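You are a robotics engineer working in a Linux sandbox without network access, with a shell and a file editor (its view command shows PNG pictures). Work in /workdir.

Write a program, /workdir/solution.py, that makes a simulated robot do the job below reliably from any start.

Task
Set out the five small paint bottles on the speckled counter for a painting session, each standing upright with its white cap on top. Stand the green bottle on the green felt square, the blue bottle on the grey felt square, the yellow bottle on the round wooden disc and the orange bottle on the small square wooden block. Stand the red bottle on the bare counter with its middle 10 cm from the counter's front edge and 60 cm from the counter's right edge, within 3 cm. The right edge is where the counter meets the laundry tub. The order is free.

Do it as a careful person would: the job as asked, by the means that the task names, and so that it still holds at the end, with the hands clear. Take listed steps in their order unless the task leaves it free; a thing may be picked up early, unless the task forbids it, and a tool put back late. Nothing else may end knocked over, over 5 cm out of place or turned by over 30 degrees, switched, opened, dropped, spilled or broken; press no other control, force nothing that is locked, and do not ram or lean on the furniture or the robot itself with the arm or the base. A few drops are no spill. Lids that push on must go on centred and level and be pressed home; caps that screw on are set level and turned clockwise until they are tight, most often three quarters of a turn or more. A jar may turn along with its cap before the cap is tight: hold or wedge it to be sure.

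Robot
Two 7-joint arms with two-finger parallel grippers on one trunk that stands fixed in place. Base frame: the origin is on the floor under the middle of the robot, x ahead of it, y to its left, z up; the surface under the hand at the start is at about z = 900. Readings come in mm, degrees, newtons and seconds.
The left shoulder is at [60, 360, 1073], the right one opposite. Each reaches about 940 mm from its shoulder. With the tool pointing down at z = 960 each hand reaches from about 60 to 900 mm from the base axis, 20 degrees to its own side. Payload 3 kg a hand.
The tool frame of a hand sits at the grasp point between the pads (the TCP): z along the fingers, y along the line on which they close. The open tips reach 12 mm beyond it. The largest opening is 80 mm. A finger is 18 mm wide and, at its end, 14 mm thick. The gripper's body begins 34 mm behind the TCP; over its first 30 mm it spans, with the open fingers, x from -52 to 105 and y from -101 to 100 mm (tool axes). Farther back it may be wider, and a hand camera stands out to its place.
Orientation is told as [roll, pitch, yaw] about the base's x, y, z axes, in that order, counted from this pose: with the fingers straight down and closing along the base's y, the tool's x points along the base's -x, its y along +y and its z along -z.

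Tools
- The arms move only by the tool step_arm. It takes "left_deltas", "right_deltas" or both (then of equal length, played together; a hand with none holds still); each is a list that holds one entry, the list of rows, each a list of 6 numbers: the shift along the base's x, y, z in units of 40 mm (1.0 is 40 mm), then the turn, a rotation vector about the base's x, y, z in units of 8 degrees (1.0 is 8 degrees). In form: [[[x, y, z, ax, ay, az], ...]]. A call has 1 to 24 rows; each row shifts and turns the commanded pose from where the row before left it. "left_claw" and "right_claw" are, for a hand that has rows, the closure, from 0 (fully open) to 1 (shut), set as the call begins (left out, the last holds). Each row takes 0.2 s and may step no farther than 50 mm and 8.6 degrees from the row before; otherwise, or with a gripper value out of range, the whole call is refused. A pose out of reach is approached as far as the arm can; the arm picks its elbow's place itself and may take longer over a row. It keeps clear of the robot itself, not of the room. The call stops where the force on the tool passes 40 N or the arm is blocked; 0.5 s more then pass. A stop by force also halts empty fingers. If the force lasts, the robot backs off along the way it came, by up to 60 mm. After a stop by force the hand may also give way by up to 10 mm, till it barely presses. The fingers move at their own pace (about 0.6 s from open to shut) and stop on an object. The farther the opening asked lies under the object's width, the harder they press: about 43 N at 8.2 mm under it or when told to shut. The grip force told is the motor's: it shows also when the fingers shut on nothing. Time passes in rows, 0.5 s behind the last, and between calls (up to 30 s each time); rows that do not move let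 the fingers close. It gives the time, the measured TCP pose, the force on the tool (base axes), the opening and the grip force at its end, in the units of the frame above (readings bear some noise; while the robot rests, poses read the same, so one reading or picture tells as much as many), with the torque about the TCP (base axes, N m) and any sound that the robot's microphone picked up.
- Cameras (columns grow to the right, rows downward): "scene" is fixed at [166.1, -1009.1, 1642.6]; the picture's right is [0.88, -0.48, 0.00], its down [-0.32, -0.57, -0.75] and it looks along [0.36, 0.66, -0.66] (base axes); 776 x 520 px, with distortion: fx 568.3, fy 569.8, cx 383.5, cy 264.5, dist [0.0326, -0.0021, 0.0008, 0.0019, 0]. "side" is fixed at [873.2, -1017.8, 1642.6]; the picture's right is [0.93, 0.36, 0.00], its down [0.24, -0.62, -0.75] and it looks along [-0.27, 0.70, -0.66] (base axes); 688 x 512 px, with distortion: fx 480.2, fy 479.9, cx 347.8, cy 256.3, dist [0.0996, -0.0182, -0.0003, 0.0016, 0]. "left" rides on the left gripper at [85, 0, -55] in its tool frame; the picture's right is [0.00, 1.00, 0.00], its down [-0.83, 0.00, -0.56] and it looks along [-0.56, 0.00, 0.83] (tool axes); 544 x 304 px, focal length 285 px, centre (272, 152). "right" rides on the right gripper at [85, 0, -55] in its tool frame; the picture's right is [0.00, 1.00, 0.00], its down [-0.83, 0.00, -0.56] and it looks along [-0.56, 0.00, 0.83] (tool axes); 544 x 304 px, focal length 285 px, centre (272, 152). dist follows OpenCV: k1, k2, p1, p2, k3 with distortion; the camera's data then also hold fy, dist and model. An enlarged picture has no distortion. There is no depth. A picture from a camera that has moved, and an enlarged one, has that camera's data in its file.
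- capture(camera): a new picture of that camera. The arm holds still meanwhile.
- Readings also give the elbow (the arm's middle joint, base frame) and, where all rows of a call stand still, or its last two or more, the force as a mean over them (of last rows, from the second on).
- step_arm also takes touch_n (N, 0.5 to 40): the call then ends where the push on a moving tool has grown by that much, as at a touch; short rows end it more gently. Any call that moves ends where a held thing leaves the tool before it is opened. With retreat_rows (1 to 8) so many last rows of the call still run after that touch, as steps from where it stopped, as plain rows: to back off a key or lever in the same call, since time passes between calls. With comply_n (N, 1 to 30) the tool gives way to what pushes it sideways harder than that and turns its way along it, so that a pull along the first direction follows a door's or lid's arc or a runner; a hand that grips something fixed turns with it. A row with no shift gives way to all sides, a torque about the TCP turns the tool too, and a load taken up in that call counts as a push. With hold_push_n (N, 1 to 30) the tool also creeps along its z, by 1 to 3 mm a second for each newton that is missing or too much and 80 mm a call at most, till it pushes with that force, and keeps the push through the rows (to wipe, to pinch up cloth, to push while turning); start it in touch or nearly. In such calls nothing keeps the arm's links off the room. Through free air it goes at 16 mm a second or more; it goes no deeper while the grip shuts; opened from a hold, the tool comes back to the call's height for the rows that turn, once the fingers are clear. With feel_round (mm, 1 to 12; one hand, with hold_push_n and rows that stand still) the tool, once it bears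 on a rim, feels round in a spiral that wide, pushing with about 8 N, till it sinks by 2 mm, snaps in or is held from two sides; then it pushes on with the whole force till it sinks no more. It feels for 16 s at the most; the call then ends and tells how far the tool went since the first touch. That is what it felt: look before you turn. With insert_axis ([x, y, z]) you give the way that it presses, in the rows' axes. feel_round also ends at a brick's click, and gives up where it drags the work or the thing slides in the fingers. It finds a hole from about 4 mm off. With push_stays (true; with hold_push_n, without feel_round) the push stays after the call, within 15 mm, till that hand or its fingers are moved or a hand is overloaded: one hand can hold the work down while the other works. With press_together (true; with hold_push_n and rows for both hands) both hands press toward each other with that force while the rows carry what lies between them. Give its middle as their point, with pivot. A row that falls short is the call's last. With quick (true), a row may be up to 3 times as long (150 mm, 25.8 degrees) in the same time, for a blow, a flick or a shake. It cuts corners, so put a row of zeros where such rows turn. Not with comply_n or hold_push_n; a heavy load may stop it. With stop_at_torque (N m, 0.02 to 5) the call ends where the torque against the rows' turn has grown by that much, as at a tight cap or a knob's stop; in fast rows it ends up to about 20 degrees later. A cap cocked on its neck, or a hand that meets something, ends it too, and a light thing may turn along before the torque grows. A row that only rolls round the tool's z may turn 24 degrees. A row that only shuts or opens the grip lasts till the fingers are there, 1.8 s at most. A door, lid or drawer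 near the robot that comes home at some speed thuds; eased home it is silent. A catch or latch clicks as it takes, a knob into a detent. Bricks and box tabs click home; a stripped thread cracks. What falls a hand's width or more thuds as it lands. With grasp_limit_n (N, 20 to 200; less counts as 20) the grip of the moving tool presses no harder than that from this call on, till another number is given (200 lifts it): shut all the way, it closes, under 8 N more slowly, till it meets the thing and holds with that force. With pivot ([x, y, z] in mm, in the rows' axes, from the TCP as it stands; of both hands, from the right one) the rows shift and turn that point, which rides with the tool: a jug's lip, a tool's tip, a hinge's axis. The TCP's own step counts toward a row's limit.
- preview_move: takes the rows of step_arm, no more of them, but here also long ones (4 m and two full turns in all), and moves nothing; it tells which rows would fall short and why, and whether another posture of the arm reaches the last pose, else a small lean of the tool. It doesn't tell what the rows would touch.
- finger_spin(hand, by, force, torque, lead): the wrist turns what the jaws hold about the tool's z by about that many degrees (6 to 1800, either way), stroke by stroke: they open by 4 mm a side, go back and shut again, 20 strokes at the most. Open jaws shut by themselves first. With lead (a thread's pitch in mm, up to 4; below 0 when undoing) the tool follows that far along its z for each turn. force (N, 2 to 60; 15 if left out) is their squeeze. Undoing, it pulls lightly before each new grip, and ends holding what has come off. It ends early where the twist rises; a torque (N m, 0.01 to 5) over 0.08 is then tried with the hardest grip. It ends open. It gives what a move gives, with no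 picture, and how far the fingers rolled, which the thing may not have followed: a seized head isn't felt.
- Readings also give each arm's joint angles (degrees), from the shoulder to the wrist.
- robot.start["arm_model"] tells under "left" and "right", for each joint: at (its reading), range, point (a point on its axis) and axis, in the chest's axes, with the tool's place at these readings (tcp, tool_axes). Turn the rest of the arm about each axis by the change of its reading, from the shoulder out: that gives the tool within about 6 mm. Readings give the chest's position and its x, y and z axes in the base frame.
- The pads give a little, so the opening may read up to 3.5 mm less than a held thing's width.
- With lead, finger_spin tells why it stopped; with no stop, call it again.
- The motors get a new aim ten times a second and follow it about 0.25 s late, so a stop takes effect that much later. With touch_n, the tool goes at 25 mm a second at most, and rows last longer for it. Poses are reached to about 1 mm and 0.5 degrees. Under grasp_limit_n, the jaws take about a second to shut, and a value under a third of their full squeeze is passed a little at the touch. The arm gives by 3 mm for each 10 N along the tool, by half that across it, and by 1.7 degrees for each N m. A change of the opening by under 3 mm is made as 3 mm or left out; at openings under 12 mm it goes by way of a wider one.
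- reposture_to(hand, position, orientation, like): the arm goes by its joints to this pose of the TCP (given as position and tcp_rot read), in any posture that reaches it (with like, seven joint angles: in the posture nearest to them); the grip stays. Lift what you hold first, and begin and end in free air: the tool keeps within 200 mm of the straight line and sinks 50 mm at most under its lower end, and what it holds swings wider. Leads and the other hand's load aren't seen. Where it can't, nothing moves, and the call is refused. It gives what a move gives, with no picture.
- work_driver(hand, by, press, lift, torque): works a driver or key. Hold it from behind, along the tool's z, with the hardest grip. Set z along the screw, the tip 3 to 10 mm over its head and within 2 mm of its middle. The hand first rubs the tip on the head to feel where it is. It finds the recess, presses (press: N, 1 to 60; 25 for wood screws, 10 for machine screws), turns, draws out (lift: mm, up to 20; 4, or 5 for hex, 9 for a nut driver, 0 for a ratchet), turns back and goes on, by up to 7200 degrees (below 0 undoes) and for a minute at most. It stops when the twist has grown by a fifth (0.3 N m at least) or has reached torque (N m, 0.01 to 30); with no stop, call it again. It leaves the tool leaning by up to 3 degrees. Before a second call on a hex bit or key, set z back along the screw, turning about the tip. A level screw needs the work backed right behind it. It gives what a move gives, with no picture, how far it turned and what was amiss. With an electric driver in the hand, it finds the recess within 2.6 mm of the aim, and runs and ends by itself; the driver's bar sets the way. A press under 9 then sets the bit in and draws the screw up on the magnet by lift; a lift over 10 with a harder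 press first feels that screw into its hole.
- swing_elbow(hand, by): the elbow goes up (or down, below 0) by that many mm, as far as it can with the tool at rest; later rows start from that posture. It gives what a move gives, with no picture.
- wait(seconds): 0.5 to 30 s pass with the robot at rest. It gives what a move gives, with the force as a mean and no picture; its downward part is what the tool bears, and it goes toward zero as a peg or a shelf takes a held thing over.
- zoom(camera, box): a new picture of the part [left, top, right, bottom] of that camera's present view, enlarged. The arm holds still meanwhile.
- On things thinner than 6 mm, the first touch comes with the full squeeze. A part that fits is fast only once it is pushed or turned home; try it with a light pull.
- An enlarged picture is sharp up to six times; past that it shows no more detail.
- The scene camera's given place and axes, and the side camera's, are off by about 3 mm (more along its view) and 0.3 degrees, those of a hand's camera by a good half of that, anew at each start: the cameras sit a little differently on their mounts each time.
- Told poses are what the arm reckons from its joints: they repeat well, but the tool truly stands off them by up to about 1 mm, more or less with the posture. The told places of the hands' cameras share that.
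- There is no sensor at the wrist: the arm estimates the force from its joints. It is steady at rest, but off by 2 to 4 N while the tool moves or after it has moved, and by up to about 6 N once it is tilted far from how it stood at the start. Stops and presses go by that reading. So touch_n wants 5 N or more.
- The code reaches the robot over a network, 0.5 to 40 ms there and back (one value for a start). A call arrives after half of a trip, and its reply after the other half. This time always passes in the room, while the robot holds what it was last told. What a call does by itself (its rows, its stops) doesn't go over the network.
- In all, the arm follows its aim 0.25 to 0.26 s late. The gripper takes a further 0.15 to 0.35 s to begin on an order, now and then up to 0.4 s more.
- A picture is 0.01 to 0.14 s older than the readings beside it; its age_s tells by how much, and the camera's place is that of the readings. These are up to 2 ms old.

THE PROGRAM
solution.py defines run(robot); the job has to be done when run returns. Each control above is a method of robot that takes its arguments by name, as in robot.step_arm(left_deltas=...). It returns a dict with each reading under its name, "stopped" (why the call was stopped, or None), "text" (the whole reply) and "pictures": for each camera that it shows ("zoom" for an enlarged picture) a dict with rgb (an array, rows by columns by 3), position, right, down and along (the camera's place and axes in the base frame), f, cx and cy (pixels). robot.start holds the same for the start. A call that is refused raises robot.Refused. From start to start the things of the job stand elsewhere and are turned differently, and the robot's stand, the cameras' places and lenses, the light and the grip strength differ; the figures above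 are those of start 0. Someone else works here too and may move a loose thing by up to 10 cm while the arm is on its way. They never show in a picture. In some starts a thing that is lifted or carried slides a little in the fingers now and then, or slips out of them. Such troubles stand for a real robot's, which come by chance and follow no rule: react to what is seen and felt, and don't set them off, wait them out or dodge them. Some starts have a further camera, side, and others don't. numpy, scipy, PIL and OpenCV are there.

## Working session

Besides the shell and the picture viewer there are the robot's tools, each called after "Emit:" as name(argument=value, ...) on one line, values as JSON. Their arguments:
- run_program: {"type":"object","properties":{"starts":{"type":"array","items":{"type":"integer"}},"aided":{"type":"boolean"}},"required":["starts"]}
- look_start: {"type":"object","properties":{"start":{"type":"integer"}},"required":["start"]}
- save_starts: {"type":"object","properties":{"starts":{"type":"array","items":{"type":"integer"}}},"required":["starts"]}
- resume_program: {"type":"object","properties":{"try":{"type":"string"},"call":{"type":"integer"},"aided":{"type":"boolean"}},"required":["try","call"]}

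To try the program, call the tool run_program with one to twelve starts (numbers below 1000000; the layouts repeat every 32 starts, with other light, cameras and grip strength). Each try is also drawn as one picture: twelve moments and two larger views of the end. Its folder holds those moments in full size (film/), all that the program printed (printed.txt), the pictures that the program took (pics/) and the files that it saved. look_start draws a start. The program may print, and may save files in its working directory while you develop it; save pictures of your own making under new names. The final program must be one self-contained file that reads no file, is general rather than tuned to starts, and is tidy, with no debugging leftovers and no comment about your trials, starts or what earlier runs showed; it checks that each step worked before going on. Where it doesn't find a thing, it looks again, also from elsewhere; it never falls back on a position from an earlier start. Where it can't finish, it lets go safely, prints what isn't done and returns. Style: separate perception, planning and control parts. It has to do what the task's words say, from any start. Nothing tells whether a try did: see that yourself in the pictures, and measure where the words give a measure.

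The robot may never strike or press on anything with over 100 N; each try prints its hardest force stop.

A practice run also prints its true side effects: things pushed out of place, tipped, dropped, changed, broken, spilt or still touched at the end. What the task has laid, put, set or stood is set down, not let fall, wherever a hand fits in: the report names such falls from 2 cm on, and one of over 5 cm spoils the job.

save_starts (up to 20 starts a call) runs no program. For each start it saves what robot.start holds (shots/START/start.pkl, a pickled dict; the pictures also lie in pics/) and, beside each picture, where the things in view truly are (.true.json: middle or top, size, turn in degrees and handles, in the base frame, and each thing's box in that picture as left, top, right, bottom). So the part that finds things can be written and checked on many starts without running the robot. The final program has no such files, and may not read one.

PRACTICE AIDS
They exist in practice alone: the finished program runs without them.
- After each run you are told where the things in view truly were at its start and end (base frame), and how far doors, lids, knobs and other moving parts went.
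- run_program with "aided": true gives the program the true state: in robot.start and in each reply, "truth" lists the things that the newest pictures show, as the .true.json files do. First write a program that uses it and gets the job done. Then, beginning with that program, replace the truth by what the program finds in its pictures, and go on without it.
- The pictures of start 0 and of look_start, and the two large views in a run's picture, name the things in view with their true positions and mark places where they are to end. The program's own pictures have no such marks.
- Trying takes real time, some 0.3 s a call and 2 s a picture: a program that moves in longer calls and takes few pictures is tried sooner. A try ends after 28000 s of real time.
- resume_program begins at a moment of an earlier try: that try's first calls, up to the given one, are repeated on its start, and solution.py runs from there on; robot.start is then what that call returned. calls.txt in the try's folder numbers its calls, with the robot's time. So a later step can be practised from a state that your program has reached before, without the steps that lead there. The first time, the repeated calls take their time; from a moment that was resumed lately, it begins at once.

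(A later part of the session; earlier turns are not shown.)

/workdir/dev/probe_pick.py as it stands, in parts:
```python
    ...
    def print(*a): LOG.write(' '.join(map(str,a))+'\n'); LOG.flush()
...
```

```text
truly, at the start (base frame, mm): paint bottle middle [472.0, -258.0, 949.0], turned 172.0 degrees; felt patch middle [665.0, -268.0, 903.0], turned 93.0 degrees; paint bottle middle [588.0, -334.0, 949.0], turned 130.0 degrees; felt patch middle [580.0, -198.0, 903.0], turned -45.0 degrees; paint bottle middle [198.0, -551.0, 949.0], turned -45.0 degrees; wooden blank middle [155.0, -648.0, 904.0], turned 102.0 degrees; paint bottle middle [269.0, -608.0, 949.0], turned -45.0 degrees; printing block middle [533.0, -452.0, 912.0], turned -123.0 degrees; paint bottle middle [419.0, -381.0, 949.0], turned 144.0 degrees; dye counter top top [311.0, -537.0, 900.0], turned -135.0 degrees; ultrasonic cleaner start key middle [505.0, -561.0, 942.0], slid to -0.0 (shut 0.0, open 3.0); ultrasonic cleaner lid middle [601.0, -586.0, 999.0], turned to -0.0 degrees (shut 0.0, open 95.0); magnifier light middle [685.0, -111.0, 969.0], turned -135.0 degrees; magnifier light switch middle [688.0, -105.0, 920.0], turned to -10.0 degrees (shut -10.0, open 10.0); ultrasonic cleaner middle [592.0, -578.0, 948.0], turned -135.0 degrees; batik wax pot dial middle [702.0, -362.0, 932.0], turned to 0.0 degrees (shut 0.0, open 140.0)
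truly, at the end (base frame, mm): paint bottle middle [665.0, -268.0, 955.0], turned 176.0 degrees; felt patch middle [666.0, -268.0, 903.0], turned 93.0 degrees; paint bottle middle [580.0, -197.0, 955.0], turned 129.0 degrees; felt patch middle [580.0, -198.0, 903.0], turned -45.0 degrees; paint bottle middle [155.0, -650.0, 957.0], turned 145.0 degrees; wooden blank middle [155.0, -648.0, 904.0], turned 102.0 degrees; paint bottle middle [534.0, -452.0, 973.0], turned -25.0 degrees; printing block middle [533.0, -452.0, 912.0], turned -123.0 degrees; paint bottle middle [286.0, -536.0, 949.0], turned 144.0 degrees; dye counter top top [311.0, -537.0, 900.0], turned -135.0 degrees; magnifier light middle [685.0, -111.0, 969.0], turned -135.0 degrees; magnifier light switch middle [688.0, -105.0, 920.0], turned to -10.0 degrees (shut -10.0, open 10.0); spare battery middle [757.0, -205.0, 925.0], turned -45.0 degrees; batik wax pot dial middle [702.0, -362.0, 932.0], turned to 0.0 degrees (shut 0.0, open 140.0); flat battery middle [785.0, -176.0, 925.0], turned -45.0 degrees; batik wax pot middle [760.0, -420.0, 955.0], turned -135.0 degrees
truly, parts that move: ultrasonic cleaner start key slides from 0 (shut) to 3 (open) mm: -0 at the start, -0 to -0 on the way, -0 at the end; ultrasonic cleaner lid turns from 0 (shut) to 95 (open) degrees: -0 at the start, -0 to -0 on the way, -0 at the end; magnifier light switch turns from -10 (shut) to 10 (open) degrees: -10 at the start, -10 to -10 on the way, -10 at the end; batik wax pot dial turns from 0 (shut) to 140 (open) degrees: 0 at the start, 0 to 0 on the way, 0 at the end; label printer print key slides from 0 (shut) to 3 (open) mm: -0 at the start, -0 to -0 on the way, -0 at the end; label printer text key slides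 from 0 (shut) to 3 (open) mm: -0 at the start, -0 to -0 on the way, -0 at the end; hot plate dial turns from 0 (shut) to 160 (open) degrees: 0 at the start, 0 to 0 on the way, 0 at the end; wool wash bottle pump slides from 0 (shut) to 16 (open) mm: -0 at the start, -0 to -0 on the way, -0 at the end
All five bottles stand on their places.

start 343: the program ran to its end; ended at 248 s after 172 calls; force stops 0; side effects: none; picture: runs/019_start343/film.png
truly, at the start (base frame, mm): paint bottle middle [530.0, 233.0, 949.0], turned 62.0 degrees; felt patch middle [565.0, 336.0, 903.0], turned -160.0 degrees; paint bottle middle [677.0, 213.0, 949.0], turned 156.0 degrees; felt patch middle [567.0, 131.0, 903.0], turned -124.0 degrees; paint bottle middle [519.0, -181.0, 949.0], turned -91.0 degrees; wooden blank middle [528.0, -298.0, 904.0], turned -103.0 degrees; paint bottle middle [611.0, -192.0, 949.0], turned -3.0 degrees; printing block middle [666.0, 315.0, 912.0], turned 20.0 degrees; paint bottle middle [584.0, 4.0, 949.0], turned 26.0 degrees; dye counter top top [600.0, -110.0, 900.0], turned -90.0 degrees; dye pot middle [810.0, -270.0, 1035.0], turned -90.0 degrees; hot plate dial middle [657.0, -320.0, 939.0], turned to 0.0 degrees (shut 0.0, open 160.0); hot plate middle [802.0, -270.0, 941.0], turned -90.0 degrees; dye jug middle [570.0, -470.0, 972.0], turned -90.0 degrees; ultrasonic cleaner start key middle [754.0, 10.0, 942.0], slid to -0.0 (shut 0.0, open 3.0); magnifier light middle [562.0, 456.0, 969.0], turned -90.0 degrees
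truly, at the end (base frame, mm): paint bottle middle [566.0, 336.0, 955.0], turned 92.0 degrees; felt patch middle [565.0, 336.0, 903.0], turned -160.0 degrees; paint bottle middle [566.0, 131.0, 955.0], turned 156.0 degrees; felt patch middle [567.0, 131.0, 903.0], turned -123.0 degrees; paint bottle middle [529.0, -299.0, 957.0], turned -91.0 degrees; wooden blank middle [528.0, -298.0, 904.0], turned -103.0 degrees; paint bottle middle [668.0, 314.0, 973.0], turned 7.0 degrees; printing block middle [666.0, 315.0, 912.0], turned 20.0 degrees; paint bottle middle [577.0, -132.0, 949.0], turned 26.0 degrees; dye counter top top [600.0, -110.0, 900.0], turned -90.0 degrees; magnifier light middle [562.0, 456.0, 969.0], turned -90.0 degrees; magnifier light switch middle [562.0, 462.0, 920.0], turned to -10.0 degrees (shut -10.0, open 10.0); spare battery middle [680.0, 440.0, 925.0], turned 0.0 degrees; flat battery middle [680.0, 480.0, 925.0], turned 0.0 degrees; batik wax pot dial middle [752.0, 290.0, 932.0], turned to 0.0 degrees (shut 0.0, open 140.0); batik wax pot middle [835.0, 290.0, 955.0], turned -90.0 degrees
truly, parts that move: hot plate dial turns from 0 (shut) to 160 (open) degrees: 0 at the start, 0 to 0 on the way, 0 at the end; ultrasonic cleaner start key slides from 0 (shut) to 3 (open) mm: -0 at the start, -0 to -0 on the way, -0 at the end; batik wax pot dial turns from 0 (shut) to 140 (open) degrees: 0 at the start, 0 to 0 on the way, 0 at the end; magnifier light switch turns from -10 (shut) to 10 (open) degrees: -10 at the start, -10 to -10 on the way, -10 at the end; ultrasonic cleaner lid turns from 0 (shut) to 95 (open) degrees: -0 at the start, -0 to -0 on the way, -0 at the end; wool wash bottle pump slides from 0 (shut) to 16 (open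) mm: -0 at the start, -0 to -0 on the way, -0 at the end; kettle switch turns from 0 (shut) to 14 (open) degrees: 0 at the start, 0 to 0 on the way, 0 at the end; kettle lid turns from 0 (shut) to 82 (open) degrees: -0 at the start, -0 to -0 on the way, -0 at the end
All five bottles stand on their places.
```

View /workdir/runs/019_start334/film.png

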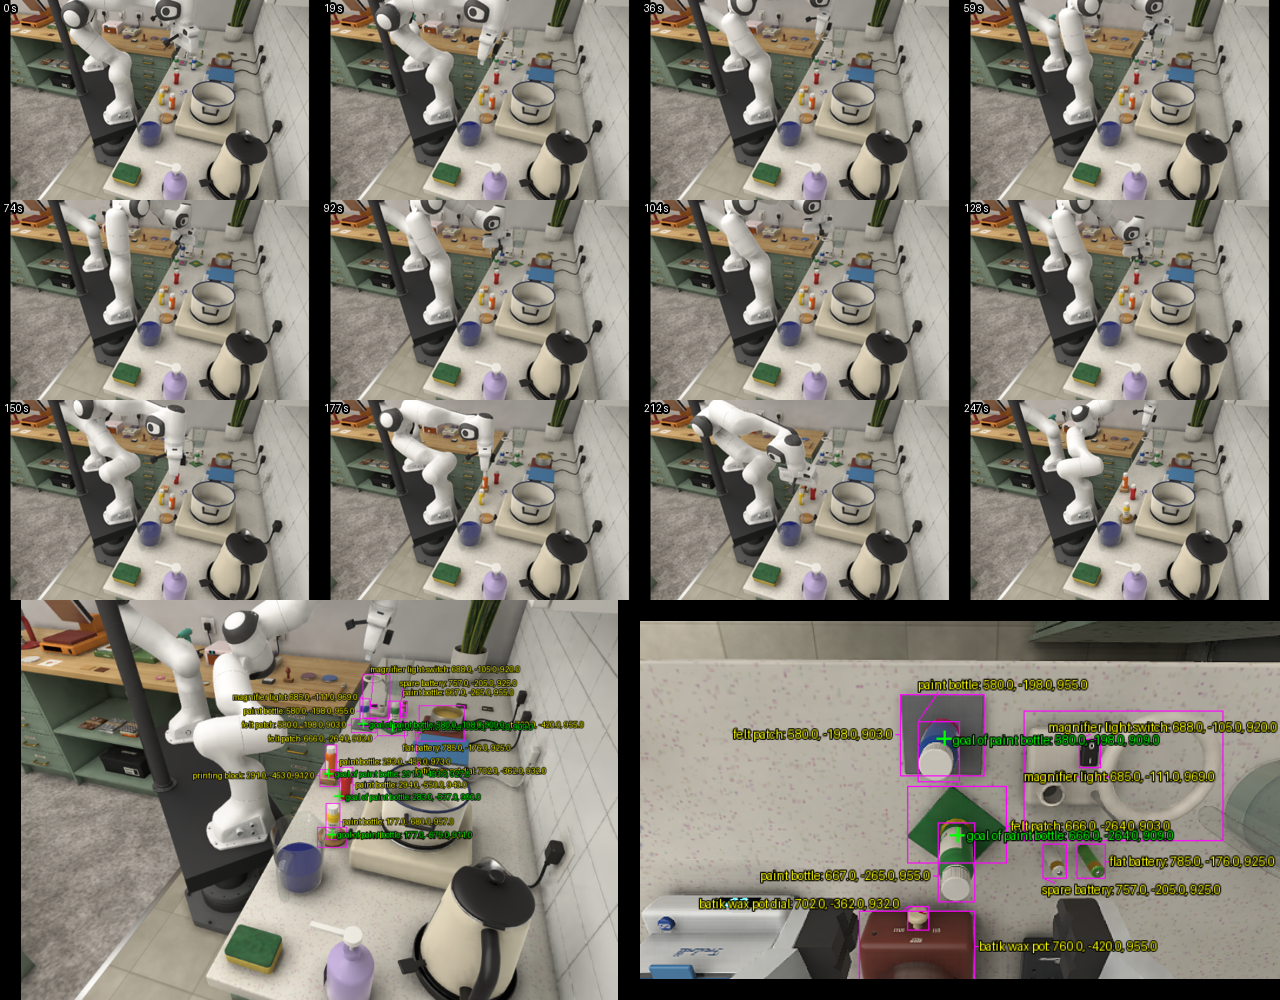

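```bash
cd /workdir && md5sum solution.py && ls runs/019_start334 && for s in 332 334 340; do echo "== $s"; cat runs/019_start$s/printed.txt; done; grep -c "left the tool" runs/018_start3*/printed.txt runs/019_start3*/printed.txt
python3 - <<'E'
import numpy as np
runs={332:((600,-60,-90),(573,-78)),333:((600,-110,-90),(581,-130)),334:((311,-537,-135),(294,-550)),335:((600,-110,-90),(582,-132)),336:((600,-110,-90),(583,-127)),337:((700,-110,-90),(683,-127)),338:((650,-60,-90),(625,-83)),339:((600,-110,-90),(576,-134)),340:((650,-60,-90),(627,-73)),341:((600,-110,-90),(578,-129)),342:((311,-537,-135),(286,-536)),343:((600,-110,-90),(577,-132))}
for s,((x,y,t),r) in runs.items():
    a=np.radians(t+90);R=np.array([[np.cos(a),-np.sin(a)],[np.sin(a),np.cos(a)]])
    g=np.array([x,y])+R@np.array([-20,-20.])
    print(s,g.round(),round(float(np.linalg.norm(g-r)),1))
E
```

```text
b9d1fec20608d159798812b81cb9493c  solution.py
calls.txt
film
film.png
pics
printed.txt
solution.py
== 332
Interrupted: stopped in row 6 (left hand): the held thing left the tool; the commanded pose is now the measured one
All five bottles stand on their places.
== 334
Interrupted: stopped in row 5 (right hand): the held thing left the tool; the commanded pose is now the measured one
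All five bottles stand on their places.
== 340
Interrupted: stopped in row 6 (right hand): the held thing left the tool; the commanded pose is now the measured one
All five bottles stand on their places.
runs/018_start320/printed.txt:0
runs/018_start321/printed.txt:1
runs/018_start322/printed.txt:0
runs/018_start323/printed.txt:1
runs/018_start324/printed.txt:0
runs/018_start325/printed.txt:0
runs/018_start326/printed.txt:0
runs/018_start327/printed.txt:0
runs/018_start328/printed.txt:0
runs/018_start329/printed.txt:2
runs/018_start330/printed.txt:1
runs/018_start331/printed.txt:4
runs/019_start332/printed.txt:1
runs/019_start333/printed.txt:0
runs/019_start334/printed.txt:1
runs/019_start335/printed.txt:0
runs/019_start336/printed.txt:0
runs/019_start337/printed.txt:0
runs/019_start338/printed.txt:0
runs/019_start339/printed.txt:0
runs/019_start340/printed.txt:1
runs/019_start341/printed.txt:0
runs/019_start342/printed.txt:0
runs/019_start343/printed.txt:0
332 [580. -80.] 7.3
333 [ 580. -130.] 1.0
334 [ 283. -537.] 17.2
335 [ 580. -130.] 2.8
336 [ 580. -130.] 4.2
337 [ 680. -130.] 4.2
338 [630. -80.] 5.8
339 [ 580. -130.] 5.7
340 [630. -80.] 7.6
341 [ 580. -130.] 2.2
342 [ 283. -537.] 3.4
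343 [ 580. -130.] 3.6
```

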